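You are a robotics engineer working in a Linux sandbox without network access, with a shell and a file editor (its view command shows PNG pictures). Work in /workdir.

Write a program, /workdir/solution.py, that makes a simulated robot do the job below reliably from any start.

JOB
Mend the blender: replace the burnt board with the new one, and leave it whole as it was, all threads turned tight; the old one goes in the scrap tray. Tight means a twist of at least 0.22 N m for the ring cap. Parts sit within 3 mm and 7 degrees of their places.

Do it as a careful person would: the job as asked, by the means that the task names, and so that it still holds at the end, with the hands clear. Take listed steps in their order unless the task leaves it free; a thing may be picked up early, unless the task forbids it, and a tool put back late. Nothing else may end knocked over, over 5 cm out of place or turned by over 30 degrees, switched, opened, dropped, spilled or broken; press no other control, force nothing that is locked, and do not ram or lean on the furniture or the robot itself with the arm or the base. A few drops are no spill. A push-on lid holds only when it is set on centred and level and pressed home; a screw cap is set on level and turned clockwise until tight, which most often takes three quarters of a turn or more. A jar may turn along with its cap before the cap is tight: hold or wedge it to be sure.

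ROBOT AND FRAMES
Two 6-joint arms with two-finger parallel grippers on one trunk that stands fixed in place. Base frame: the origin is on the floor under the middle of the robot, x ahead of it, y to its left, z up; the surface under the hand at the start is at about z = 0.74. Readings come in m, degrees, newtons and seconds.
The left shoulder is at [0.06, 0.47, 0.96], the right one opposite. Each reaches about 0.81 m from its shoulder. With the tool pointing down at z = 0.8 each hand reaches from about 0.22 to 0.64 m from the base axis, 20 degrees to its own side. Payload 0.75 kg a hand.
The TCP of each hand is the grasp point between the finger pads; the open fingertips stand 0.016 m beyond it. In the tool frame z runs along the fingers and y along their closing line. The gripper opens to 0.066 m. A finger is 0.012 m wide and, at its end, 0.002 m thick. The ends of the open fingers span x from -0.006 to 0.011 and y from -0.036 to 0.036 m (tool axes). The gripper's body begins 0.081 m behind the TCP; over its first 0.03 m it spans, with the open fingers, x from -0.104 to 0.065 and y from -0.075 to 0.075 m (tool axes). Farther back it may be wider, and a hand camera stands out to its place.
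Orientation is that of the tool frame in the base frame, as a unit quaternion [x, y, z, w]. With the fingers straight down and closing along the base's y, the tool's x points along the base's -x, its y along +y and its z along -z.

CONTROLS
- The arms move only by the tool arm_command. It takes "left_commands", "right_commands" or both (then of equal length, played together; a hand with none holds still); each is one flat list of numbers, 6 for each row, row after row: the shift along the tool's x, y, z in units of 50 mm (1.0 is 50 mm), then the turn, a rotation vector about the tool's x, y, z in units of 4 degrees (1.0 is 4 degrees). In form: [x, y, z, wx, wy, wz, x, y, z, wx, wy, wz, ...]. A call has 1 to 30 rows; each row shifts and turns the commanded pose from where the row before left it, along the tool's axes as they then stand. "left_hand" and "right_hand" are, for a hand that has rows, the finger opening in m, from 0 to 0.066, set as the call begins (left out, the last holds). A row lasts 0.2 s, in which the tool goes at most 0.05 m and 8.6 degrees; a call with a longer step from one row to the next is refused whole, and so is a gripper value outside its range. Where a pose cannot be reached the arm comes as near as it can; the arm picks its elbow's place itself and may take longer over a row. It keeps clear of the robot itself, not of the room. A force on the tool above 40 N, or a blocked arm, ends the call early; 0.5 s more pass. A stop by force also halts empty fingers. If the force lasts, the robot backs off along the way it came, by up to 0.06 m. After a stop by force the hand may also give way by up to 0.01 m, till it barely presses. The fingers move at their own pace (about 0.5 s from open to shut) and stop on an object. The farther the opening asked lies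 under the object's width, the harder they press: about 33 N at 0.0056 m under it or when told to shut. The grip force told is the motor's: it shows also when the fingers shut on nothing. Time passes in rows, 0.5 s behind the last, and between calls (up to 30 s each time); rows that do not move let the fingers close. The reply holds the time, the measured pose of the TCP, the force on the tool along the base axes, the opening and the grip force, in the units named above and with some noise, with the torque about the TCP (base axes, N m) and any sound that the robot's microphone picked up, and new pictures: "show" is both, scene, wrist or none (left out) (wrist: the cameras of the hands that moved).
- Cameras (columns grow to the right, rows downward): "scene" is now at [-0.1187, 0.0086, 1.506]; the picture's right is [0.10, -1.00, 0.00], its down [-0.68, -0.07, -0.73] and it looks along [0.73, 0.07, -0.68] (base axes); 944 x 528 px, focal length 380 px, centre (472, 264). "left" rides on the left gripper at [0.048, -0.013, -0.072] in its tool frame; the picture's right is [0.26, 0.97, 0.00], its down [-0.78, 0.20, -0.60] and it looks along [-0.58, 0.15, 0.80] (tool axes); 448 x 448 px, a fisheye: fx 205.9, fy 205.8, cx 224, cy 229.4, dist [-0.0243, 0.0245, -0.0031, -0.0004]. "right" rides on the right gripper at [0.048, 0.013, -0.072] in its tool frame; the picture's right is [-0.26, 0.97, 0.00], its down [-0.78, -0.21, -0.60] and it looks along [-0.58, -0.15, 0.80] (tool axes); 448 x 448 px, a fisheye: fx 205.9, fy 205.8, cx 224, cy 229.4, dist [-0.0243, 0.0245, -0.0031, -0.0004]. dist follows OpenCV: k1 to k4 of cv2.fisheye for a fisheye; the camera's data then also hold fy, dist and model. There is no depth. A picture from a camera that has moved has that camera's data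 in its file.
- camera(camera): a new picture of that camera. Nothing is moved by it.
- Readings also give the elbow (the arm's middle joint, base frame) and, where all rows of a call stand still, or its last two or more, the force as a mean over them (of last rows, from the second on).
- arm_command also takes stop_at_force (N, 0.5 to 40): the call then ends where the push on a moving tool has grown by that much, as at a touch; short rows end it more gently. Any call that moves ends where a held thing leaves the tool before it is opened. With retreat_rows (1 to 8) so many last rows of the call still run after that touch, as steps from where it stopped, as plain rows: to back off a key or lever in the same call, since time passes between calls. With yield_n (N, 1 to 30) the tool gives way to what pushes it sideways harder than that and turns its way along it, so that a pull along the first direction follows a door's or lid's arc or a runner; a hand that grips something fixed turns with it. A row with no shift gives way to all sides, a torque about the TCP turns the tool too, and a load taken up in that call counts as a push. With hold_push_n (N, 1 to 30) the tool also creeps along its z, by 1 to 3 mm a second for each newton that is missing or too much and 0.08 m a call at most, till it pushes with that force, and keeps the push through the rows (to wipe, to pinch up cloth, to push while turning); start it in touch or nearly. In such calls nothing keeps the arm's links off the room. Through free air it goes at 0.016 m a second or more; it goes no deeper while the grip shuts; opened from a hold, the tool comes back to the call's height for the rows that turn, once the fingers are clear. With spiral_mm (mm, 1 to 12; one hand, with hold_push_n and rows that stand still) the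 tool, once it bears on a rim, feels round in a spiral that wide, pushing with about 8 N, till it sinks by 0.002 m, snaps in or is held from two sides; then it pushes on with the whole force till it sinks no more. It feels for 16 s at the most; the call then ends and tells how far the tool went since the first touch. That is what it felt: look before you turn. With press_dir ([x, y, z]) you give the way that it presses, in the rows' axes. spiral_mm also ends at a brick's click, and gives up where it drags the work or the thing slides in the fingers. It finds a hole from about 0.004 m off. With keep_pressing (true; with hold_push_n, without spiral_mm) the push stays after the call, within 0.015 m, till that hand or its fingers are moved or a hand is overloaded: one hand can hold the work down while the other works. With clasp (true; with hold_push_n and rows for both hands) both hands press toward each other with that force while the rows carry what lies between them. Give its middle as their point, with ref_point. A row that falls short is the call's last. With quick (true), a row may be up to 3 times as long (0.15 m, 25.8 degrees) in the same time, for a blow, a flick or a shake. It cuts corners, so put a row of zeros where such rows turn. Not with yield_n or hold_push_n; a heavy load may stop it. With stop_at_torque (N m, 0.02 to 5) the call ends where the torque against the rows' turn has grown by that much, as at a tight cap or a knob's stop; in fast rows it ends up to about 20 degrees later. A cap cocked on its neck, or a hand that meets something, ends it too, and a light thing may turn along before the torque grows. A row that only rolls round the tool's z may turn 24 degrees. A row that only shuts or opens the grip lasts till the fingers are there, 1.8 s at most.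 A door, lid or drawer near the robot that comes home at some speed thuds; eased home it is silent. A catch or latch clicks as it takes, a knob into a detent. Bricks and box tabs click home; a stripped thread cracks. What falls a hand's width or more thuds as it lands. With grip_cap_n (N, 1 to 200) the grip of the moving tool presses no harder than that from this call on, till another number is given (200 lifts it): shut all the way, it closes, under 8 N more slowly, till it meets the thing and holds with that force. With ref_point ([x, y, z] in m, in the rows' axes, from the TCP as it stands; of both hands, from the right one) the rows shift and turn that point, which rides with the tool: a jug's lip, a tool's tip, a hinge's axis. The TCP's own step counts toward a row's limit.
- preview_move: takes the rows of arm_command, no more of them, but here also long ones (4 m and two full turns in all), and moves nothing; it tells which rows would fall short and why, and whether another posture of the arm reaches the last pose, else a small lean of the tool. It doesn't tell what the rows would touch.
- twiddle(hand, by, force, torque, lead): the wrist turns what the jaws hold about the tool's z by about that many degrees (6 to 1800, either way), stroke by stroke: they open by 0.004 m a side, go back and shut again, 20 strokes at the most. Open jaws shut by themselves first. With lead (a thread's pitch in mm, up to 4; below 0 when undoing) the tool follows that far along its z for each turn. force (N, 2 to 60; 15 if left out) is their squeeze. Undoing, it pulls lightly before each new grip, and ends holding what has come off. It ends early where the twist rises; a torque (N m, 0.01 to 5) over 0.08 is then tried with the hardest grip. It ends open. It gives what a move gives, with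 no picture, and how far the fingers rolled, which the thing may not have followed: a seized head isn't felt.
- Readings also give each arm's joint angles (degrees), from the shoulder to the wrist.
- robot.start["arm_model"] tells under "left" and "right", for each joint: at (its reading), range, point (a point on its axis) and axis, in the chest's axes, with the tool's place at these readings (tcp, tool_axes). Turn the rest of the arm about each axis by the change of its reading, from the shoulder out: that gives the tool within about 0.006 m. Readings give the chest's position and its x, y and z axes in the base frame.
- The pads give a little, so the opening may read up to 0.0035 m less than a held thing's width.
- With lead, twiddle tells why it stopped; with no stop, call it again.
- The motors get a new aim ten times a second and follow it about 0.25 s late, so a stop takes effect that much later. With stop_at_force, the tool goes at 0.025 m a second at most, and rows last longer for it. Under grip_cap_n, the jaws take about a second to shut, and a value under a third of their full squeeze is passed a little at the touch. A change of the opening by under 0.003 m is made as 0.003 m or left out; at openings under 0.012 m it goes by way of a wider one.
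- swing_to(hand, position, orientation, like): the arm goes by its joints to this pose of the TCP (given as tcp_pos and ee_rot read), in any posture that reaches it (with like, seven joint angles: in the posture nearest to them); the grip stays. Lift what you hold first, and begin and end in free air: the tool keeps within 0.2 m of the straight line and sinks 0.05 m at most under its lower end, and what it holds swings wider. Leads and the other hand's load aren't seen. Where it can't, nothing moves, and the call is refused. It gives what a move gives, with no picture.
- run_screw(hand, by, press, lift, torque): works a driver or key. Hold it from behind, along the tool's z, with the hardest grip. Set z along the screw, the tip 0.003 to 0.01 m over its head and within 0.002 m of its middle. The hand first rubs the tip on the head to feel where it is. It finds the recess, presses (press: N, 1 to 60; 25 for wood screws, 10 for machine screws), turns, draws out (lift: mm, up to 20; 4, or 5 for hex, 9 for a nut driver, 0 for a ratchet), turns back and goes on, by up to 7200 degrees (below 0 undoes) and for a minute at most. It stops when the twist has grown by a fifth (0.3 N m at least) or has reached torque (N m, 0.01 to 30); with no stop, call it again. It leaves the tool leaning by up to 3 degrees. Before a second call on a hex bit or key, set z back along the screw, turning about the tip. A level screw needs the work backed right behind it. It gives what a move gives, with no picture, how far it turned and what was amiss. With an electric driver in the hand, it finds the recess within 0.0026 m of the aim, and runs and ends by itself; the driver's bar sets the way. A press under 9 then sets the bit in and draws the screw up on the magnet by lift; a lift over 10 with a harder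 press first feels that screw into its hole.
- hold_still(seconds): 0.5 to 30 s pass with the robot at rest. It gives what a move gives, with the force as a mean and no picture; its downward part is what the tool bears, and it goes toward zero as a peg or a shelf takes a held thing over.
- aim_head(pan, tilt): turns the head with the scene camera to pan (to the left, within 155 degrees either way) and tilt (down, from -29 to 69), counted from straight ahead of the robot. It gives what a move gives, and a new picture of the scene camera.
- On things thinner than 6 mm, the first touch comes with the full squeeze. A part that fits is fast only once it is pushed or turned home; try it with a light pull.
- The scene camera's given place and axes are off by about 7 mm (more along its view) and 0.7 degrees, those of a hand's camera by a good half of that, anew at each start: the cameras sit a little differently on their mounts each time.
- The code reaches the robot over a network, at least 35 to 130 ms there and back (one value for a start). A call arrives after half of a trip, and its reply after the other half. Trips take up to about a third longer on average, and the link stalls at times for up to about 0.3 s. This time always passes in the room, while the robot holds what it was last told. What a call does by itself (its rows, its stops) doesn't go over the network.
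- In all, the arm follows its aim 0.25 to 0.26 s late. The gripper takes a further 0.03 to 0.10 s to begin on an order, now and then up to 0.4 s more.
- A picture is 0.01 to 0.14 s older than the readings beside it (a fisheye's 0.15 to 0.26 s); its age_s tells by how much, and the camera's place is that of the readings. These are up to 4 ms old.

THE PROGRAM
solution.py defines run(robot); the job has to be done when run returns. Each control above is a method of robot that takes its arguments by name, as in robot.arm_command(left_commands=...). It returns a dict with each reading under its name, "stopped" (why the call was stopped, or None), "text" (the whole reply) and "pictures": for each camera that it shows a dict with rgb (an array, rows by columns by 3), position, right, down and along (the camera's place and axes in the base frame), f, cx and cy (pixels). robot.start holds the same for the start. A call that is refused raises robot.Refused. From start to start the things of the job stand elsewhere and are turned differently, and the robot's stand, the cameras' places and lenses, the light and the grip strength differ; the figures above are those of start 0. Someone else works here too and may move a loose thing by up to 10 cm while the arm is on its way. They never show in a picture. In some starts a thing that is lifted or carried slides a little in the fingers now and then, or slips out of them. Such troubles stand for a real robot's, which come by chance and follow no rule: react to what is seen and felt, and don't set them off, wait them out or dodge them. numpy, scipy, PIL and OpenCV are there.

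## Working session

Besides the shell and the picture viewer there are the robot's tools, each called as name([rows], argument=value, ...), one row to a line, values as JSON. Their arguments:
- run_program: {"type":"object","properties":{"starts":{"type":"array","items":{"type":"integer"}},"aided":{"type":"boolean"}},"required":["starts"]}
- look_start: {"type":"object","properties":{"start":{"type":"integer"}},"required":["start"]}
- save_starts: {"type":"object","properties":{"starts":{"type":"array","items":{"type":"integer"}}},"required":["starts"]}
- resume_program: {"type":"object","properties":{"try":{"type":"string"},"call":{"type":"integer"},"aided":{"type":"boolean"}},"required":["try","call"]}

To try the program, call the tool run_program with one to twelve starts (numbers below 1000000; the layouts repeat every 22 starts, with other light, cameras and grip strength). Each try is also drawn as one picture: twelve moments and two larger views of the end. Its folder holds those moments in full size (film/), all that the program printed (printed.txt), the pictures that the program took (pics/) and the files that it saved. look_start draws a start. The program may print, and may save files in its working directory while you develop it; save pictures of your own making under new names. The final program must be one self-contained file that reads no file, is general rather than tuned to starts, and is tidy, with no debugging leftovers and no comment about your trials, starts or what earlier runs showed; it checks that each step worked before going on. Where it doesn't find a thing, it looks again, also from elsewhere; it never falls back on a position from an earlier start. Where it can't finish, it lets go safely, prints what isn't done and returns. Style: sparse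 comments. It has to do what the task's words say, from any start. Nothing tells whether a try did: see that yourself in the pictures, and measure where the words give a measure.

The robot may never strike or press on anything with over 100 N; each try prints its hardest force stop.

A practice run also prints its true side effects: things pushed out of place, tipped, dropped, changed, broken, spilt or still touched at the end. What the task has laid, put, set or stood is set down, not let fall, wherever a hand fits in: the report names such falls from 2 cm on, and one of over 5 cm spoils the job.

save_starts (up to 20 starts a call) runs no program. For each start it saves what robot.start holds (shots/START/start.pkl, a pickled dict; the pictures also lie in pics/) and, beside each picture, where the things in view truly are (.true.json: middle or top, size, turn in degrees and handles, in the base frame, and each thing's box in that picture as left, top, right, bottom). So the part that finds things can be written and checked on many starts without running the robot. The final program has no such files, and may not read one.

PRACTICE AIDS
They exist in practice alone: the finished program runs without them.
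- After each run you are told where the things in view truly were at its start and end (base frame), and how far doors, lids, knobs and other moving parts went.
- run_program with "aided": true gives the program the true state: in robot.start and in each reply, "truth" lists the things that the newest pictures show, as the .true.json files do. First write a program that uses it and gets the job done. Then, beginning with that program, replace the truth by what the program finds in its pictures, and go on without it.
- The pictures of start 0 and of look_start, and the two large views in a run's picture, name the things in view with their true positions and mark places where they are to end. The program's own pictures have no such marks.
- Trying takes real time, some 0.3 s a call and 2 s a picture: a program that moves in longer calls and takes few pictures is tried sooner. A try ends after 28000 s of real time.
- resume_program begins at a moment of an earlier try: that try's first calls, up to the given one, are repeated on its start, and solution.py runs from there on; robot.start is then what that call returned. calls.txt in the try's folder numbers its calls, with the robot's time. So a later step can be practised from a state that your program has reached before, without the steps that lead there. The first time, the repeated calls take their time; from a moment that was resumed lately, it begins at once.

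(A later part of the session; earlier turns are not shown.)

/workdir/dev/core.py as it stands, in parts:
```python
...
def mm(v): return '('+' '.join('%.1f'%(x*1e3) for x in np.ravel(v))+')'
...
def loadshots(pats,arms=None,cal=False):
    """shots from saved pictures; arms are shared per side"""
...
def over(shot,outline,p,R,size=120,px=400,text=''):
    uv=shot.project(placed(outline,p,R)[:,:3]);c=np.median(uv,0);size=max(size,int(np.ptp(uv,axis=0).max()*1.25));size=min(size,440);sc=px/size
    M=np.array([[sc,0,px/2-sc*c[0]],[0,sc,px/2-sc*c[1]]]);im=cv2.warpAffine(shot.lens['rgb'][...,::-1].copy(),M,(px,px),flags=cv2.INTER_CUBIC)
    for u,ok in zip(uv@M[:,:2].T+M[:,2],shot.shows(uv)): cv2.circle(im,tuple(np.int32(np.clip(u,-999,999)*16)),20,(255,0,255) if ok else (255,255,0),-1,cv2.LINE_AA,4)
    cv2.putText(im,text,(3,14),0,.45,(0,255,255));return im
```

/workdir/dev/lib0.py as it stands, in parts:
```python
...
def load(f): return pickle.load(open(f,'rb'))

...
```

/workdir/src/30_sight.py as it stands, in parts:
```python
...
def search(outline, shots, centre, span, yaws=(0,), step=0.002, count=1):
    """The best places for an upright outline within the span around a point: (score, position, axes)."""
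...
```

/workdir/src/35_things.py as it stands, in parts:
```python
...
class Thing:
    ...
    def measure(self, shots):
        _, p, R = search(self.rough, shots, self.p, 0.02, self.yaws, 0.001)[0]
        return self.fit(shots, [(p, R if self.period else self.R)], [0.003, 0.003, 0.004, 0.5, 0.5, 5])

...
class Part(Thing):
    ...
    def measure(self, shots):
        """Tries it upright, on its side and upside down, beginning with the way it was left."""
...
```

```bash
cd /workdir && cat src/30_sight.py && cat dev/core.py && grep -n "CHECKPOINT" runs/074_start45/log.txt && sed -n '/CHECKPOINT fit_shell/,$p' runs/074_start45/log.txt | grep -v '^ \|Traceback' | cut -c1-200 | head -70
```

```text
class Shot:
    """A picture; one from a hand camera follows that arm's calibration."""

    def __init__(self, picture, arm=None):
        self.lens, self.arm = picture, arm
        self.image = picture["rgb"].astype(np.float32)
        self.mask = np.ones(self.image.shape[:2], np.uint8)
        if arm:
            self.q, self.width = arm.joints(), arm.read("grip_width")
            self.cover_hand()

    def cover_hand(self):
        v, u = np.indices(self.mask.shape)
        self.mask = np.uint8((np.hypot(u - self.lens["cx"], v - self.lens["cy"]) < 220) & (v < 400))
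        for corners in fingers(self.width):
            corners = np.maximum(corners, [-1, -1, -0.06])
            points = np.vstack([np.linspace(a, b, 6) for a, b in combinations(corners, 2)])
            uv = self.pixels((points - self.arm.eye[0]) @ self.arm.eye[1])
            cv2.fillConvexPoly(self.mask, cv2.convexHull(np.int32(uv.round())), 0)
        self.mask = cv2.erode(self.mask, np.ones((5, 5)))

    def camera(self):
        if not self.arm:
            return np.array(self.lens["position"]), np.array([self.lens[k] for k in ("right", "down", "along")]).T
        p, R = self.arm.pose(self.q)
        return p + R @ self.arm.eye[0], R @ self.arm.eye[1]

    def bend(self, angle):
        return angle * np.polyval(np.r_[self.lens["dist"][::-1], 1], angle**2) if self.arm else np.tan(angle)

    def pixels(self, local):
        off = np.hypot(local[..., 0], local[..., 1]) + 1e-12
        scale = self.lens["f"] * self.bend(np.minimum(np.arctan2(off, local[..., 2]), 1.5)) / off
        return local[..., :2] * scale[..., None] + [self.lens["cx"], self.lens["cy"]]

    def rays(self, uv):
        flat, angles = (uv - [self.lens["cx"], self.lens["cy"]]) / self.lens["f"], np.linspace(0, 1.4, 500)
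        angle = np.interp(norm(flat), self.bend(angles), angles)
        return np.c_[unit(flat) * np.sin(angle)[:, None], np.cos(angle)]

    def project(self, points):
        c, C = self.camera()
        return self.pixels((points - c) @ C)

    def sample(self, uv, image=None):
        return cv2.remap(self.image if image is None else image, np.float32(uv), None, cv2.INTER_LINEAR)

    def shows(self, uv):
        return self.sample(uv.reshape(len(uv), -1, 2), self.mask).reshape(uv.shape[:-1]) > 0


# Colour weights. An outline's rows hold a point, its tangent and the colour that rises toward the tangent's left.
LIGHT, PALE = np.array([0.33, 0.34, 0.33]), np.array([0.5, -1, 0.5])
BLUE, RED, GOLD = np.array([-0.5, -0.5, 1]), np.array([1, -0.5, -0.5]), np.array([1, -0.4, -0.6])
GREEN, MIRRORED = np.array([-0.3, 0.8, -0.6]), np.array([1, 1, -1, -1, -1, 1, 1, 1, 1])


def edge(a, b, colour, count):
    a, b = np.array(a, float), np.array(b, float)
    points = a + (b - a) * ((np.arange(count) + 0.5) / count)[:, None]
    return np.hstack([points, np.tile(np.r_[unit(b - a), colour], (count, 1))])


def oblong(x, y, z, colour, spacing, centre=(0, 0), corner=0.002):
    sides = []
    for s in (1, -1):
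        for a, b in (([x / 2, corner - y / 2], [x / 2, y / 2 - corner]), ([x / 2 - corner, y / 2], [corner - x / 2, y / 2])):
            a, b = np.r_[np.multiply(a, s) + centre, z], np.r_[np.multiply(b, s) + centre, z]
            sides.append(edge(a, b, colour, max(1, round(norm(b - a) / spacing))))
    return np.vstack(sides)


def circle(radius, z, colour, count):
    a = np.linspace(0, 2 * np.pi, count, endpoint=False)
    return np.c_[radius * np.cos(a), radius * np.sin(a), z + 0 * a, -np.sin(a), np.cos(a), 0 * a, np.tile(colour, (count, 1))]


def silhouette(corners, colour, eye):
    """The edges that bound a convex solid as seen from a point."""
    rays = Rotation.align_vectors([-EZ], [corners.mean(0) - eye])[0].apply(corners - eye)
    corners = corners[ConvexHull(rays[:, :2] / -rays[:, 2:]).vertices]
    return np.vstack([edge(a, b, colour, int(norm(b - a) / 0.003)) for a, b in zip(corners, np.roll(corners, -1, 0))])


def placed(outline, p, R):
    return np.hstack([outline[:, :3] @ R.T + p, outline[:, 3:6] @ R.T, outline[:, 6:]])


def trace(project, outline):
    """Where an outline lies in a picture, and the normals there."""
    uv = project(outline[:, :3])
    tangent = unit(project(outline[:, :3] + 1e-4 * outline[:, 3:6]) - uv)
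    return uv, tangent[:, ::-1] * [1, -1]


def nearest_edges(shot, uv, normal, colour, reach):
    """The picture's edges of the right colour sense near the given points, and their strengths."""
    steps = np.arange(-reach - 1.5, reach + 1.6, 0.5)
    line = uv[:, None] + steps[:, None] * normal[:, None]
    profile = sum(shot.sample(line + k * normal[:, None, ::-1] * [1, -1]) for k in (-1, 0, 1)) / 3
    profile = np.einsum("ijk,ik->ij", profile, colour)
    slope, steps = profile[:, 3:] - profile[:, :-3], steps[:-3] + 0.75
    before, middle, after = slope[:, :-2], slope[:, 1:-1], slope[:, 2:]
    worth = ((middle > before) & (middle >= after)) * middle.clip(0)**0.5 * np.exp(-(steps[1:-1] / reach)**2)
    best = np.arange(len(uv)), worth.argmax(1)
    a, b, c = before[best], middle[best], after[best]
    offset = steps[1:-1][best[1]] + 0.25 * (a - c) / np.minimum(a - 2 * b + c, -1e-6)
    return uv + offset.clip(-reach - 1, reach + 1)[:, None] * normal, b * (worth.max(1) > 0)


def search(outline, shots, centre, span, yaws=(0,), step=0.002, count=1):
    """The best places for an upright outline within the span around a point: (score, position, axes)."""
    n, pad = np.int32(np.broadcast_to(span, 2) / step), int(norm(outline[:, :2]).max() / step) + 2
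    grid = np.stack(np.meshgrid(*[np.arange(-k - pad, k + pad + 1) * step for k in n], [0], indexing="ij"), -1)[:, :, 0]
    kinds, kind = np.unique(outline[:, [2, 6, 7, 8]].round(4), axis=0, return_inverse=True)
    fields = []
    for height, *colour in kinds:
        total, views = 0, 0.5
        for shot in shots:
            uv = shot.project(grid + centre + EZ * height)
            flat = cv2.GaussianBlur(shot.sample(uv, cv2.blur(shot.image @ np.float32(colour), (2, 2))), (0, 0), 1)
            slope, shown = np.dstack(np.gradient(flat)), shot.shows(uv)[..., None]
            total, views = total + shown * slope / (norm(slope)[..., None] + 3), views + shown
        fields.append(np.float32(total / views))
    scores = np.zeros((len(yaws), *(2 * n + 1)), np.float32)
    for score, yaw in zip(scores, yaws):
        for row, k in zip(placed(outline, 0, about(EZ, yaw)), kind.ravel()):
            i, j = np.int32((row[:2] / step).round()) + pad
            part = fields[k][i:i + score.shape[0], j:j + score.shape[1]]
            score += part[..., 1] * np.float32(row[3]) - part[..., 0] * np.float32(row[4])
    best, found = scores.max(0) / len(outline), []
    for _ in range(count):
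        i, j = np.unravel_index(best.argmax(), best.shape)
        found.append((best[i, j], grid[i + pad, j + pad] + centre, about(EZ, yaws[scores[:, i, j].argmax()])))
        best[max(i - pad, 0):i + pad, max(j - pad, 0):j + pad] = -1
    return found


def refine(outline, shots, p, R, spread, reaches=(8, 5, 3, 2, 2)):
    """Fits an outline's pose, loose by the spread (m and degrees, its own axes); also tells how much of it was seen."""
    spread, x = np.r_[spread[:3], np.radians(spread[3:]), 0.3] + 1e-6, np.zeros(7)
    eyes = [(shot.camera()[0] - p) @ R for shot in shots]
    faces = [outline(eye) if callable(outline) else outline if eye[2] > 0 else outline * MIRRORED for eye in eyes]

    def pose(x):
        return p + R @ x[:3], R @ turn(x[3:6])

    def misfit(x):
        at, axes = pose(x)
        gaps = [((shot.project(points @ axes.T + at) - uv) * normal).sum(1) for shot, points, uv, normal in seen]
        return np.concatenate(gaps) + x[6]

    for reach in reaches:
        seen, shown = [], 0
        for shot, face in zip(shots, faces):
            uv, normal = trace(shot.project, placed(face, *pose(x)))
            found, strength = nearest_edges(shot, uv, normal, face[:, 6:], reach)
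            good = shot.shows(uv) & (strength > 4)
            seen.append((shot, face[good, :3], found[good], normal[good]))
            shown += shot.shows(uv).sum()
        for _ in range(3):
            gaps = misfit(x)
            J = np.array([misfit(x + d) - gaps for d in np.diag(spread * 1e-3)]) * 1e3
            weight = 1 / (1 + (gaps / (0.3 * reach))**2)
            x = x - spread * np.linalg.solve((J * weight) @ J.T + np.eye(7), (J * weight) @ gaps + x / spread)
    return (abs(misfit(x)) < 1).sum() / max(shown, 0.6 * len(faces[0])), *pose(x)


import os,glob,pickle,sys,time,traceback,functools
for f in sorted(glob.glob('/workdir/src/*.py')): exec(compile(open(f).read(),f,'exec'))
np.set_printoptions(precision=4, suppress=True, linewidth=200)
VERB=[0];COUNT=[0];TAG=[''];LOG=[None];DEPTH=[0];JOB=[None]
def log(*a):
    if LOG[0]: print('  '*DEPTH[0]+' '.join(str(x) for x in a),file=LOG[0],flush=True)
def mm(v): return '('+' '.join('%.1f'%(x*1e3) for x in np.ravel(v))+')'
def ang(R): return '[yaw %.1f z %s]'%(bearing(R[:,0]) if abs(R[2,0])<.7 else bearing(R[:,2]),np.degrees(np.arcsin(R[2].clip(-1,1))).round(1))
TRUE={'knob':'top knob','shell':'handle shell','open body':'blender body','blender':'blender body'}
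def truth(r,name):
    for t in r.get('truth') or []:
        if t['name']==TRUE.get(name,name) and 'centre' in t: return t
def tr(thing):
    t=truth(JOB[0].left.readings,thing.name)
    return '' if not t else 'TRUE %s yaw %s tilt %s z %s'%(t['centre'],t['yaw'],t['tilt'],t['foot_top_z'])
def say(thing): return thing.name+(' ?' if thing.p is None else ' '+mm(thing.p)+ang(thing.R))+' '+tr(thing)
def dump(shot,readings,tag):
    a=shot.arm;j=JOB[0]
    d=dict(pic=shot.lens,cam=a.side if a else 'scene',tag=tag,truth=readings.get('truth'),read={k:v for k,v in readings.items() if k not in('pictures','text','truth')},cal=a and (a.offset.copy(),a.shift.copy(),a.eye),
           things=j and {t.name:(t.p,t.R,t.grasp if t.arm else None) for t in j.things})
    pickle.dump(d,open(f'p{COUNT[0]:03d}_{d["cam"]}_{tag}.pkl','wb'));shot.name=COUNT[0];COUNT[0]+=1
_look=Arm.look
def look(self):
    s=_look(self);f=sys._getframe(1)
    while f.f_code.co_name in('wrapper','look'): f=f.f_back
    t=f.f_locals.get('thing') or f.f_locals.get('part');dump(s,self.readings,f.f_code.co_name.strip('<>').replace('_','')+('-'+t.name.split()[0] if t else ''));log('pic',s.name);return s
Arm.look=look
def traced(cls,name,before=None,after=None):
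    g=getattr(cls,name)
    def wrapper(self,*a,**k):
        if before: log(name,before(self,*a,**k))
        DEPTH[0]+=bool(before)
        try: r=g(self,*a,**k)
        finally: DEPTH[0]-=bool(before)
        if after: log(name,'->',after(self,r,*a,**k))
        return r
    wrapper.__name__=name;setattr(cls,name,wrapper)
def instrument():
    F=lambda s:'F %s Tz %.2f'%(s.read('wrist_force'),s.read('wrist_torque')[2])
    traced(Arm,'line',after=lambda s,r,p,*a,**k:s.side[0]+' '+mm(p)+' err '+mm(r)+' '+F(s)+(' lag %s'%(np.degrees(s.joints()-s.command).round(2)) if VERB[0] else ''))
    traced(Arm,'lower',lambda s,p,*a,**k:mm(p),lambda s,r,*a,**k:mm(r))
    traced(Arm,'grip',after=lambda s,r,*a,**k:'%s %s %.4f %sN'%(s.side[0],a,r,s.read('grip_force')))
    traced(Arm,'travel',after=lambda s,r,p,*a,**k:s.side[0]+' '+mm(p)+' err '+mm(s.pose()[0]-p)+' q '+str(np.degrees(s.joints()).round()))
    traced(Job,'wind',after=lambda s,r,g,a,b,*x,**k:tr(s.ring)[25:40]+tr(s.shell)[25:40]+'%d %d off %s '%(a,b,mm(s.left.pose()[0]+s.left.pose()[1]@PAD-s.ring.p-g[0]))+F(s.left)+' T6 %.2f'%(s.left.read('wrist_torque')@s.left.pose()[1][:,2])+' lag6 %.1f w %.4f'%(np.degrees(s.left.joints()-s.left.command)[5],s.left.read('grip_width')))
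    for n in 'inspect glance take close_on'.split():
        if hasattr(Job,n): traced(Job,n,lambda s,a,t,*x,**k:say(t),lambda s,r,a,t,*x,**k:'%s %s'%(r,say(t)))
    for n in 'find check_hold put seat pull_off let_go'.split():
        if hasattr(Job,n): traced(Job,n,lambda s,t,*x,**k:t.name+(' grasp '+mm(t.grasp[0]) if t.arm else ''),lambda s,r,t,*x,**k:'%s %s'%('' if isinstance(r,Shot) else r,say(t))+(' grasp '+mm(t.grasp[0]) if t.arm else ''))
    for n in('refine','search','calibrate'):
        def w(*a,_g=globals()[n],_n=n,**k):
            r=_g(*a,**k)
            if _n=='refine': log('refine %.2f'%r[0],'moved',mm(r[1]-a[2]),np.degrees(rotvec(a[3].T@r[2])).round(1))
            elif _n=='search': log('search',[('%.2f'%x[0],mm(x[1]),round(bearing(x[2][:,0]))) for x in r])
            else: log('calibrate',np.degrees(a[0].offset).round(1),mm(a[0].shift),mm(a[0].eye[0]),len(r))
            return r
        globals()[n]=w
class Proxy:
    def __init__(s,robot,n=0): s.robot,s.n,s.start,s.Refused=robot,n,robot.start,robot.Refused
    def __getattr__(s,k):
        def f(**kw):
            try: r=getattr(s.robot,k)(**kw);s.n+=1
            except s.Refused as e: s.n+=1;log('!! refused',k,str(e)[:200]);raise
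            for l in r['text'].splitlines():
                if l.split(':')[0] not in r or l.startswith('heard'): log('!!',l[:300])
            if r.get('stopped'): log('!! stopped',r['stopped'])
            return r
        return f
def checkpoint(job,robot,name):
    keep=job.close_ups;job.close_ups=[]
    for a in job.arms: a.robot=None
    r=job.left.readings;pics=r.pop('pictures',None)
    pickle.dump((robot.n,job),open(f'ck_{name}.pkl','wb'));log('== CHECKPOINT',name,'call',robot.n,'t',r['t'],'real %.0f'%(time.time()-T0),'cpu %.0f'%time.process_time())
    job.close_ups=keep;r['pictures']=pics
    for a in job.arms: a.robot=robot
T0=time.time()
def develop(robot,resume=None,until=None,extra=None,begin=None,prepare=None):
    LOG[0]=open('log.txt','w');instrument();robot=Proxy(robot);first=None
    if robot.start['t']>1 and not resume:
        best=[]
        for f in glob.glob('/workdir/runs/*/log.txt'):
            for l in open(f):
                if 'CHECKPOINT' in l: w=l.split();best.append((abs(float(w[6])-robot.start['t']),f.split('/')[-2],w[2]))
        def gap(b):
            r=pickle.load(open('/workdir/runs/%s/ck_%s.pkl'%b[1:],'rb'))[1].left.readings
            return b[0]*.001+sum(norm(np.subtract(r[k],robot.start[k])) for k in('left_tcp_pos','right_tcp_pos'))
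        resume=min(sorted(best)[:6],key=gap)[1:];print('resuming',resume)
    if resume:
        robot.n,job=pickle.load(open('/workdir/runs/%s/ck_%s.pkl'%resume,'rb'));first=resume[1];job.left.readings.update(robot.start)
        for a in job.arms: a.robot=robot
        fresh=Job(type('R',(),dict(start=pickle.load(open('/workdir/shots/0/start.pkl','rb')))))
        for a,b in zip(job.things,fresh.things):
            a.__class__=b.__class__;a.outline,a.rough,a.solid=b.outline,b.rough,b.solid
            for k in("looks","outlines","diameter","depth"):
                if hasattr(b,k): setattr(a,k,getattr(b,k))
            for k,v in b.__dict__.items(): a.__dict__.setdefault(k,v)
        for k,v in fresh.__dict__.items(): job.__dict__.setdefault(k,v)
    else: job=Job(robot)
    JOB[0]=job;steps=job.steps();names=[s.__name__ for s in steps];first=begin or first
    if prepare: prepare(job,robot)
    try:
        for step in steps[names.index(first) if first else 0:]:
            checkpoint(job,robot,step.__name__)
            if step.__name__==until: break
            if not job.persist(step): raise Trouble('given up')
        if extra: extra(job,robot)
        print('DONE',job.left.readings['t'],robot.n,COUNT[0])
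    except Exception as e:
        log(traceback.format_exc());print('FAILED in',step.__name__,repr(e)[:200]);job.left.look()
def loadshots(pats,arms=None,cal=False):
    """shots from saved pictures; arms are shared per side"""
    arms={} if arms is None else arms;out=[]
    for pat in [pats] if isinstance(pats,str) else pats:
        for f in sorted(glob.glob(pat)):
            d=pickle.load(open(f,'rb'));h=d['cam'];a=None
            if h!='scene':
                r=dict(d['read'],pictures={h:d['pic']})
                if h not in arms: arms[h]=Arm(None,r,h)
                a=arms[h];a.readings=r
                if cal: a.offset,a.shift,a.eye=d['cal']
            s=Shot(d['pic'],a);s.truth=d['truth'];s.name=f;s.things=d.get('things');out.append(s)
    return out
def rect(shot,p,R,w,h,step=.0001):
    G=np.stack(np.meshgrid(np.arange(-w/2,w/2,step),np.arange(h/2,-h/2,-step),[0]),-1)[:,:,0]
    im=cv2.remap(shot.lens['rgb'][...,::-1].copy(),np.float32(shot.project(G@R.T+p)),None,cv2.INTER_CUBIC)
    for k in np.arange(-int(w/.01),int(w/.01)+1)*.005:
        X=int((k+w/2)/step);cv2.line(im,(X,0),(X,8),(0,255,255));cv2.putText(im,'%d'%round(k*1e3),(X-8,20),0,.35,(0,255,255))
    for k in np.arange(-int(h/.01),int(h/.01)+1)*.005:
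        Y=int((h/2-k)/step);cv2.line(im,(0,Y),(8,Y),(0,255,255));cv2.putText(im,'%d'%round(k*1e3),(10,Y+4),0,.35,(0,255,255))
    return im
def over(shot,outline,p,R,size=120,px=400,text=''):
    uv=shot.project(placed(outline,p,R)[:,:3]);c=np.median(uv,0);size=max(size,int(np.ptp(uv,axis=0).max()*1.25));size=min(size,440);sc=px/size
    M=np.array([[sc,0,px/2-sc*c[0]],[0,sc,px/2-sc*c[1]]]);im=cv2.warpAffine(shot.lens['rgb'][...,::-1].copy(),M,(px,px),flags=cv2.INTER_CUBIC)
    for u,ok in zip(uv@M[:,:2].T+M[:,2],shot.shows(uv)): cv2.circle(im,tuple(np.int32(np.clip(u,-999,999)*16)),20,(255,0,255) if ok else (255,255,0),-1,cv2.LINE_AA,4)
    cv2.putText(im,text,(3,14),0,.45,(0,255,255));return im
1:== CHECKPOINT survey call 0 t 0.0 real 0 cpu 0
88:== CHECKPOINT stand_board call 111 t 245.0 real 104 cpu 14
258:== CHECKPOINT remove_knob call 202 t 430.8 real 166 cpu 17
336:== CHECKPOINT remove_ring call 264 t 560.2 real 217 cpu 19
453:== CHECKPOINT remove_shell call 394 t 843.6 real 316 cpu 20
509:== CHECKPOINT remove_burnt call 433 t 917.1 real 339 cpu 21
562:== CHECKPOINT scrap_burnt call 471 t 991.1 real 361 cpu 22
716:== CHECKPOINT fit_board call 547 t 1159.9 real 410 cpu 26
791:== CHECKPOINT fit_shell call 597 t 1261.3 real 443 cpu 28
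== CHECKPOINT fit_shell call 597 t 1261.3 real 443 cpu 28
find shell
find -> None shell (461.0 429.0 814.2)[yaw -5.7 z [ 0.  0. 90.]] TRUE [0.466, 0.429, 0.777] yaw -52.0 tilt 0 z [0.74, 0.815]
sits shell (-4.5 308.6 -126.7)
take shell (461.0 429.0 814.2)[yaw -5.7 z [ 0.  0. 90.]] TRUE [0.466, 0.429, 0.777] yaw -52.0 tilt 0 z [0.74, 0.815]
take -> None shell (461.1 429.6 814.6)[yaw -5.7 z [ 0.1  0.  89.9]] TRUE [0.466, 0.43, 0.778] yaw -52.0 tilt 0 z [0.74, 0.815]
line -> l (462.3 429.7 855.0) err (-1.9 -0.2 -2.0) F [-1.3, -0.9, -7.0] Tz -0.02
travel -> l (466.6 119.9 1054.3) err (-3.6 4.1 6.6) q [41. 28. 50.  0. 88. -2.]
line -> l (466.1 120.3 1049.3) err (0.4 -0.1 -1.0) F [8.4, -7.1, 4.5] Tz -0.05
check_hold shell grasp (0.1 0.3 -11.6)
check_hold ->  shell (465.4 121.1 1048.8)[yaw -40.7 z [ 1.3  0.2 88.7]] TRUE [0.47, 0.121, 1.011] yaw -87.0 tilt 1 z [0.973, 1.049] grasp (0.2 -0.0 -12.6)
lower (466.5 119.5 940.3)
lower -> (22.1)
check_hold shell grasp (0.2 -0.0 -12.6)
check_hold ->  shell (464.0 122.1 962.8)[yaw -40.8 z [ 0.8 -0.  89.2]] TRUE [0.469, 0.121, 0.924] yaw -87.0 tilt 0 z [0.886, 0.962] grasp (0.4 -0.0 -12.9)
seat shell grasp (0.4 -0.0 -12.9)
seat -> None shell (464.0 122.1 962.8)[yaw -40.8 z [ 0.8 -0.  89.2]] TRUE [0.472, 0.118, 0.904] yaw -87.0 tilt 1 z [0.865, 0.942] grasp (0.4 -0.0 -12.9)
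let_go shell grasp (0.4 -0.0 -12.9)
let_go -> None shell (465.5 120.4 940.9)[yaw -40.8 z [ 0.  0. 90.]] TRUE [0.47, 0.12, 0.903] yaw -87.0 tilt 0 z [0.866, 0.941]
find shell
core.Trouble: the shell is not to be found

grip -> l (0.0461,) 0.0459 0.1N
line -> l (330.5 542.5 1080.0) err (-0.4 0.0 0.4) F [8.4, 3.0, 3.2] Tz -0.06
grip -> r (0.066,) 0.0657 0.1N
line -> r (463.9 -127.1 838.0) err (1.0 0.0 -1.2) F [-5.9, -4.7, 1.3] Tz -0.02
find shell
core.Trouble: the shell is not to be found

grip -> l (0.0461,) 0.0459 0.1N
line -> l (330.5 542.5 1080.0) err (0.2 0.6 -0.1) F [8.5, 3.1, 4.0] Tz 0.00
grip -> r (0.066,) 0.0657 0.0N
line -> r (538.7 -226.2 838.0) err (-1.4 -0.2 -1.4) F [-13.7, -6.8, 0.0] Tz -0.03
find shell
find -> None shell (465.3 120.2 939.8)[yaw -40.8 z [-0. -0. 90.]] TRUE [0.47, 0.12, 0.903] yaw -87.0 tilt 0 z [0.866, 0.941]
sits shell (-0.2 -0.2 -1.2)
find shell
core.Trouble: the shell is not to be found

grip -> l (0.0461,) 0.0459 0.0N
line -> l (330.5 542.5 1080.0) err (0.6 0.5 0.3) F [8.4, 3.0, 5.8] Tz -0.02
grip -> r (0.066,) 0.0657 0.1N
line -> r (677.8 -161.2 862.2) err (0.6 -1.5 -0.4) F [2.4, 1.1, 2.4] Tz 0.03
find shell
find -> None shell (465.1 120.0 940.0)[yaw -40.8 z [-0.  0. 90.]] TRUE [0.47, 0.12, 0.903] yaw -87.0 tilt 0 z [0.866, 0.941]
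sits shell (-0.4 -0.4 -0.9)
find shell
core.Trouble: the shell is not to be found

grip -> l (0.0461,) 0.0459 0.0N
line -> l (330.5 542.5 1080.0) err (0.5 0.1 -0.1) F [7.0, 2.7, 4.3] Tz 0.03
grip -> r (0.066,) 0.0657 0.1N
line -> r (540.2 -128.8 838.0) err (-0.8 -0.8 -1.2) F [-16.8, -11.7, 0.0] Tz -0.01
find shell
core.Trouble: the shell is not to be found

core.Trouble: given up

pic 263
```

```bash
cd /workdir && sed -n '/CHECKPOINT fit_shell/,$p' runs/074_start45/log.txt | grep -n "inspect\|refine\|search\|pic\|find" | grep -v "File\|self\." | cut -c1-220 | sed -n 14,70p; ls runs/074_start45/p*shell* | head -40
```

```text
41:  refine 0.21 moved (-2.1 0.9 3.8) [ 0.  -0.2  0. ]
42:  refine 0.69 moved (-0.2 0.2 5.0) [-0.  -0.3 -0. ]
59:  pic 77
60:  refine 0.64 moved (-0.1 0.2 0.2) [-0. -0.  0.]
61:  refine 0.18 moved (0.9 -1.0 -1.3) [-0.  -0.1  0. ]
62:  refine 0.45 moved (-2.5 0.7 4.3) [-0.  -0.5 -0. ]
63:  refine 0.64 moved (0.0 0.0 3.9) [-0.  -0.2 -0. ]
78:find shell
79:  inspect shell (465.5 120.4 940.9)[yaw -40.8 z [ 0.  0. 90.]] TRUE [0.47, 0.12, 0.903] yaw -87.0 tilt 0 z [0.866, 0.941]
82:    pic 78
84:    pic 79
85:    search [('0.25', '(467.5 118.4 940.9)', 0)]
86:    refine 0.40 moved (-0.4 1.5 1.5) [-0.   0.1 -0. ]
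87:  inspect -> False shell (465.5 120.4 940.9)[yaw -40.8 z [ 0.  0. 90.]] TRUE [0.47, 0.12, 0.903] yaw -87.0 tilt 0 z [0.866, 0.941]
88:  search [('0.25', '(474.0 -196.0 815.0)', 0), ('0.24', '(542.0 -194.0 815.0)', 0), ('0.20', '(540.0 -92.0 815.0)', 0), ('0.19', '(468.0 -72.0 815.0)', 0), ('0.17', '(274.0 62.0 815.0)', 0), ('0.16', '(456.0 140.0 815
89:  search [('0.38', '(536.0 -116.0 768.0)', 168), ('0.38', '(236.0 68.0 768.0)', 96), ('0.38', '(480.0 -116.0 768.0)', 12), ('0.34', '(762.0 -172.0 768.0)', 144), ('0.30', '(538.0 -260.0 768.0)', 0), ('0.30', '(468.0 -
90:  search [('0.38', '(470.0 -80.0 815.0)', 0), ('0.34', '(532.0 -78.0 815.0)', 0), ('0.32', '(690.0 -96.0 815.0)', 0), ('0.30', '(728.0 -140.0 815.0)', 0), ('0.29', '(456.0 112.0 815.0)', 0), ('0.29', '(472.0 -196.0 81
91:  inspect shell (536.0 -116.0 768.0)[yaw -40.8 z [ 0.  0. 90.]] TRUE [0.47, 0.12, 0.903] yaw -87.0 tilt 0 z [0.866, 0.941]
95:    pic 80
97:    pic 81
98:    search [('0.13', '(534.0 -125.0 815.0)', 0)]
99:    refine 0.12 moved (-2.5 -1.4 0.8) [-0.  0.  0.]
100:    search [('0.37', '(534.0 -121.0 768.0)', 0)]
101:    refine 0.43 moved (-1.7 2.6 2.2) [-2.4 -0.1 -0. ]
102:    refine 0.42 moved (-1.6 2.4 2.8) [ 2.3 -0.3  0. ]
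103:    search [('0.23', '(544.0 -128.0 815.0)', 0)]
104:    refine 0.17 moved (-1.0 0.8 -0.7) [ 0.  -0.1  0. ]
105:  inspect -> False shell (536.0 -116.0 768.0)[yaw -40.8 z [ 0.  0. 90.]] TRUE [0.47, 0.12, 0.903] yaw -87.0 tilt 0 z [0.866, 0.941]
106:  inspect shell (236.0 68.0 768.0)[yaw -40.8 z [ 0.  0. 90.]] TRUE [0.47, 0.12, 0.903] yaw -87.0 tilt 0 z [0.866, 0.941]
110:    pic 82
112:    pic 83
113:    search [('0.07', '(216.0 88.0 815.0)', 0)]
114:    refine 0.13 moved (0.4 1.4 -0.2) [ 0. -0. -0.]
115:    search [('0.19', '(216.0 88.0 768.0)', 0)]
116:    refine 0.18 moved (-2.2 -0.7 1.6) [ 0.8  2.3 -0. ]
117:    refine 0.21 moved (-4.3 1.2 1.2) [ 0.6 -1.2  0. ]
118:    search [('0.09', '(216.0 83.0 815.0)', 0)]
119:    refine 0.08 moved (-2.1 0.9 -1.9) [-0.  -0.1 -0. ]
120:  inspect -> False shell (236.0 68.0 768.0)[yaw -40.8 z [ 0.  0. 90.]] TRUE [0.47, 0.12, 0.903] yaw -87.0 tilt 0 z [0.866, 0.941]
124:  pic 84
127:  pic 85
130:  pic 86
133:  pic 87
136:  pic 88
139:  pic 89
142:  pic 90
145:  pic 91
148:  pic 92
151:  pic 93
154:  pic 94
157:  pic 95
161:  pic 96
164:  pic 97
167:  pic 98
170:  pic 99
173:  pic 100
176:  pic 101
runs/074_start45/p047_left_inspect-shell.pkl
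runs/074_start45/p048_left_inspect-shell.pkl
runs/074_start45/p049_left_take-shell.pkl
runs/074_start45/p050_left_checkhold-shell.pkl
runs/074_start45/p073_left_inspect-shell.pkl
runs/074_start45/p074_left_inspect-shell.pkl
runs/074_start45/p075_left_take-shell.pkl
runs/074_start45/p076_left_checkhold-shell.pkl
runs/074_start45/p077_left_checkhold-shell.pkl
runs/074_start45/p078_left_inspect-shell.pkl
runs/074_start45/p079_left_inspect-shell.pkl
runs/074_start45/p080_right_inspect-shell.pkl
runs/074_start45/p081_right_inspect-shell.pkl
runs/074_start45/p082_left_inspect-shell.pkl
runs/074_start45/p083_left_inspect-shell.pkl
runs/074_start45/p107_right_inspect-shell.pkl
runs/074_start45/p108_right_inspect-shell.pkl
runs/074_start45/p109_right_inspect-shell.pkl
runs/074_start45/p110_right_inspect-shell.pkl
runs/074_start45/p111_right_inspect-shell.pkl
runs/074_start45/p112_right_inspect-shell.pkl
runs/074_start45/p113_right_inspect-shell.pkl
runs/074_start45/p114_right_inspect-shell.pkl
runs/074_start45/p115_left_inspect-shell.pkl
runs/074_start45/p116_left_inspect-shell.pkl
runs/074_start45/p117_left_inspect-shell.pkl
runs/074_start45/p118_left_inspect-shell.pkl
runs/074_start45/p119_right_inspect-shell.pkl
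runs/074_start45/p120_right_inspect-shell.pkl
runs/074_start45/p147_right_inspect-shell.pkl
runs/074_start45/p148_right_inspect-shell.pkl
runs/074_start45/p149_right_inspect-shell.pkl
runs/074_start45/p150_right_inspect-shell.pkl
runs/074_start45/p151_right_inspect-shell.pkl
runs/074_start45/p152_right_inspect-shell.pkl
runs/074_start45/p153_right_inspect-shell.pkl
runs/074_start45/p154_right_inspect-shell.pkl
runs/074_start45/p155_left_inspect-shell.pkl
runs/074_start45/p156_left_inspect-shell.pkl
runs/074_start45/p157_left_inspect-shell.pkl
```

```bash
cd /workdir && cat > dev/t_on.py <<'E'
# overlay of a thing's outline at its stored pose after measure: run:attr:pic:pic
import sys;sys.path.insert(0,'dev')
from core import *
job=Job(type('R',(),dict(start=pickle.load(open('/workdir/shots/0/start.pkl','rb')))))
rows=[]
for spec in sys.argv[1:]:
    run,name,*pics=spec.split(':');t=getattr(job,name)
    shots=loadshots([f'runs/{run}/p{int(k):03d}_*' for k in pics],cal=True)
    t.p,t.R,_=shots[0].things[t.name]
    _r=refine;sup=[]
    def w(*a,**k):
        r=_r(*a,**k);sup.append(r);return r
    import core;core.refine=w
    ok=t.measure(shots);core.refine=_r
    s,p,R=max(sup,key=lambda x:x[0]);print(spec,ok,'%.2f'%s,mm(p))
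    rows.append(np.hstack([x for sh in shots for x in (over(sh,t.outline[:1],p,R,110,330,run),over(sh,t.outline,p,R,110,330,'%.2f'%s))]))
cv2.imwrite('/tmp/a.png',np.vstack(rows))
E
sed -i 's/over(sh,t.outline\[:1\],p,R,110,330,run)/over(sh,(t.rough if callable(t.outline) else t.outline)[[0,10,20,30]],p,R,110,330,run)/' dev/t_on.py
python dev/t_on.py 074_start45:shell:78:79 074_start45:shell:47:48 074_start45:shell:73:74
```

```text
074_start45:shell:78:79 False 0.40 (467.1 119.9 942.4)
074_start45:shell:47:48 True 0.47 (466.5 119.7 940.9)
074_start45:shell:73:74 True 0.89 (461.0 429.0 814.2)
```

View /tmp/a.png

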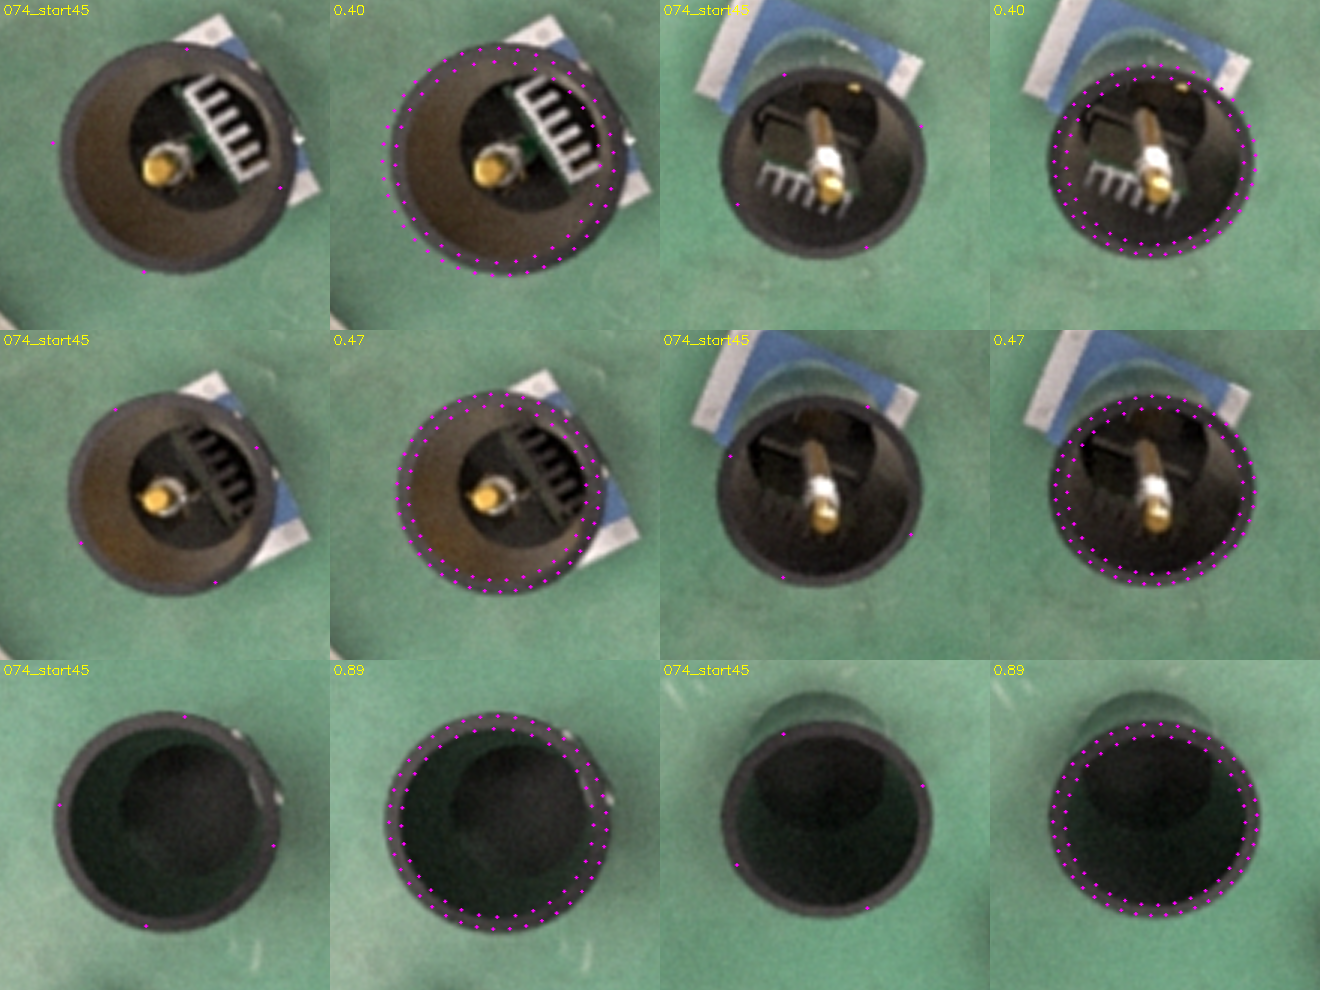

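```bash
cd /workdir && cat > dev/sup.py <<'E'
# distribution of best supports per (context, thing) from logs
import sys,glob,re,collections,numpy as np
D=collections.defaultdict(list)
for n in sys.argv[1:]:
  for f in sorted(glob.glob(f'runs/{n}_*/log.txt')):
    ctx=[];step='';pic=0
    for l in open(f):
        w=l.split()
        if not w: continue
        if w[0]=='==': step=w[2];ctx=[]
        if w[0]=='pic': pic=int(w[1])
        if w[0] in('inspect','glance','check_hold'):
            if w[1]=='->':
                if ctx:
                    k,s=ctx.pop()
                    m=re.search(r' (\d+\.\d)\)\[',l);hi=m and float(m.group(1))>880
                    if s and w[2]!='False' : D[k+(' high' if hi else '')].append((max(s),f.split('/')[1][:3]+'/'+f.split('/')[1][9:],pic))
                    elif s: D[k+' FALSE'].append((-max(s),f.split('/')[1][:3]+'/'+f.split('/')[1][9:],pic))
            else: ctx.append((w[0]+' '+w[1],[]))
        if w[0]=='refine' and ctx: ctx[-1][1].append(float(w[1]))
for k in sorted(D):
    v=sorted(D[k]);print('%-26s n=%3d med %.2f '%(k,len(v),np.median([x[0] for x in v])),' '.join('%.2f:%s:%d'%x for x in v[:5]))
E
python dev/sup.py 064 066 074; du -sh runs; df -h /workdir | tail -1
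```

```text
check_hold burnt           n= 62 med 0.96  0.37:074/51:59 0.44:074/56:58 0.59:066/29:64 0.63:074/45:62 0.64:064/8:59
check_hold knob            n= 30 med 0.88  0.59:066/31:41 0.72:074/11:44 0.77:066/34:36 0.78:064/6:41 0.78:066/13:40
check_hold knob high       n= 28 med 0.84  0.67:066/13:92 0.71:066/16:88 0.73:066/34:88 0.73:074/19:91 0.73:074/49:96
check_hold new             n=117 med 1.00  0.53:074/44:31 0.66:064/0:31 0.88:066/14:29 0.89:066/39:73 0.89:074/19:66
check_hold new high        n= 35 med 0.76  0.59:074/19:67 0.62:074/45:71 0.68:074/53:71 0.70:066/25:72 0.72:064/5:72
check_hold ring            n= 29 med 0.98  0.76:064/5:47 0.86:074/56:42 0.89:066/11:64 0.91:066/13:46 0.93:066/29:48
check_hold ring high       n= 28 med 0.80  0.59:064/0:86 0.62:066/13:83 0.62:066/15:86 0.67:074/44:91 0.69:066/16:79
check_hold shell           n= 31 med 0.80  0.53:066/16:46 0.56:074/53:76 0.56:074/61:50 0.62:074/56:46 0.69:066/15:46
check_hold shell high      n= 67 med 0.69  0.48:066/13:77 0.49:066/29:83 0.50:066/13:76 0.50:066/15:75 0.50:066/16:72
glance board               n= 97 med 0.83  0.70:066/31:34 0.71:074/4:80 0.71:074/47:34 0.73:066/11:115 0.73:066/39:34
glance burnt               n= 32 med 0.89  0.76:074/53:61 0.78:074/19:57 0.81:064/6:62 0.81:066/15:57 0.82:066/31:62
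glance knob                n= 28 med 0.95  0.80:074/19:90 0.88:066/16:87 0.89:074/4:105 0.89:074/49:95 0.91:066/13:91
glance knob high           n= 33 med 0.91  0.62:074/19:34 0.84:074/45:38 0.86:066/11:38 0.86:066/11:50 0.86:066/13:38
glance new                 n= 52 med 1.00  0.75:066/31:28 0.79:074/44:30 0.90:066/18:28 0.90:066/29:28 0.92:064/5:28
glance open                n= 65 med 0.76  0.52:064/8:50 0.52:066/25:54 0.54:066/11:71 0.54:066/16:49 0.54:066/31:54
glance ring                n= 28 med 0.95  0.91:066/34:78 0.93:066/15:85 0.93:066/29:89 0.93:066/39:85 0.93:074/19:81
glance ring high           n= 58 med 0.95  0.79:074/19:39 0.80:074/19:85 0.80:074/4:40 0.88:066/14:43 0.88:074/4:100
glance scrap               n= 29 med 0.98  0.38:066/34:58 0.55:074/56:58 0.67:064/2:63 0.67:074/46:62 0.71:064/10:66
glance shell               n= 31 med 0.90  0.72:064/5:76 0.75:074/51:72 0.79:074/53:79 0.81:066/23:75 0.82:074/11:107
glance shell high          n= 46 med 0.81  0.58:074/11:124 0.61:074/11:121 0.61:074/44:85 0.64:074/11:115 0.64:074/19:45
inspect board              n= 63 med 0.91  0.64:064/5:69 0.64:064/8:65 0.66:066/16:64 0.69:066/15:66 0.69:066/23:68
inspect burnt              n= 92 med 0.87  0.45:064/2:65 0.45:074/11:96 0.45:074/46:64 0.45:074/61:98 0.46:066/11:110
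inspect burnt FALSE        n= 11 med -0.24  -0.44:066/11:82 -0.44:074/61:67 -0.41:074/11:68 -0.28:066/11:84 -0.27:074/11:70
inspect knob               n= 29 med 0.96  0.92:064/5:91 0.92:074/56:94 0.94:066/16:86 0.94:066/23:95 0.94:074/44:98
inspect knob FALSE         n=  1 med -0.05  -0.05:074/47:97
inspect knob high          n= 90 med 0.94  0.57:066/14:101 0.58:066/14:103 0.82:066/16:92 0.84:066/16:32 0.87:066/11:42
inspect new                n= 54 med 0.99  0.77:074/44:27 0.78:064/0:27 0.86:066/29:27 0.92:066/16:27 0.94:066/29:33
inspect open               n= 61 med 0.73  0.48:074/61:52 0.57:066/34:48 0.59:064/8:49 0.59:074/56:48 0.60:074/46:52
inspect ring               n= 31 med 0.97  0.50:066/23:81 0.91:066/29:88 0.92:074/49:85 0.93:064/8:79 0.93:074/44:89
inspect ring FALSE         n=  3 med -0.02  -0.14:066/14:47 -0.02:066/23:84 -0.00:066/15:82
inspect ring high          n= 86 med 0.88  0.77:064/2:43 0.82:064/5:43 0.82:066/15:38 0.82:066/16:38 0.83:064/5:89
inspect scrap              n= 32 med 0.95  0.55:066/11:74 0.62:066/34:52 0.64:074/11:60 0.65:074/56:52 0.71:074/49:57
inspect shell              n= 32 med 0.93  0.77:064/8:72 0.80:064/0:77 0.85:066/15:72 0.87:066/18:74 0.89:074/4:85
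inspect shell FALSE        n= 65 med -0.22  -0.47:074/45:110 -0.47:074/45:200 -0.45:074/45:112 -0.45:074/45:256 -0.44:074/45:108
inspect shell high         n= 76 med 0.74  0.47:074/45:48 0.58:074/11:120 0.58:074/11:123 0.60:064/0:51 0.60:074/11:114
7.0G	runs
/dev/vda        252G  9.3G   72G  12% /
```

```bash
cd /workdir && python dev/t_on.py 064_start2:burnt:64:65 074_start61:burnt:66:67 074_start11:burnt:67:68 074_start46:burnt:63:64
```

```text
064_start2:burnt:64:65 True 0.45 (513.7 -136.3 746.3)
074_start61:burnt:66:67 False 0.44 (432.8 -182.1 745.3)
074_start11:burnt:67:68 False 0.41 (515.9 -102.7 741.1)
074_start46:burnt:63:64 True 0.45 (519.1 -131.8 744.3)
```

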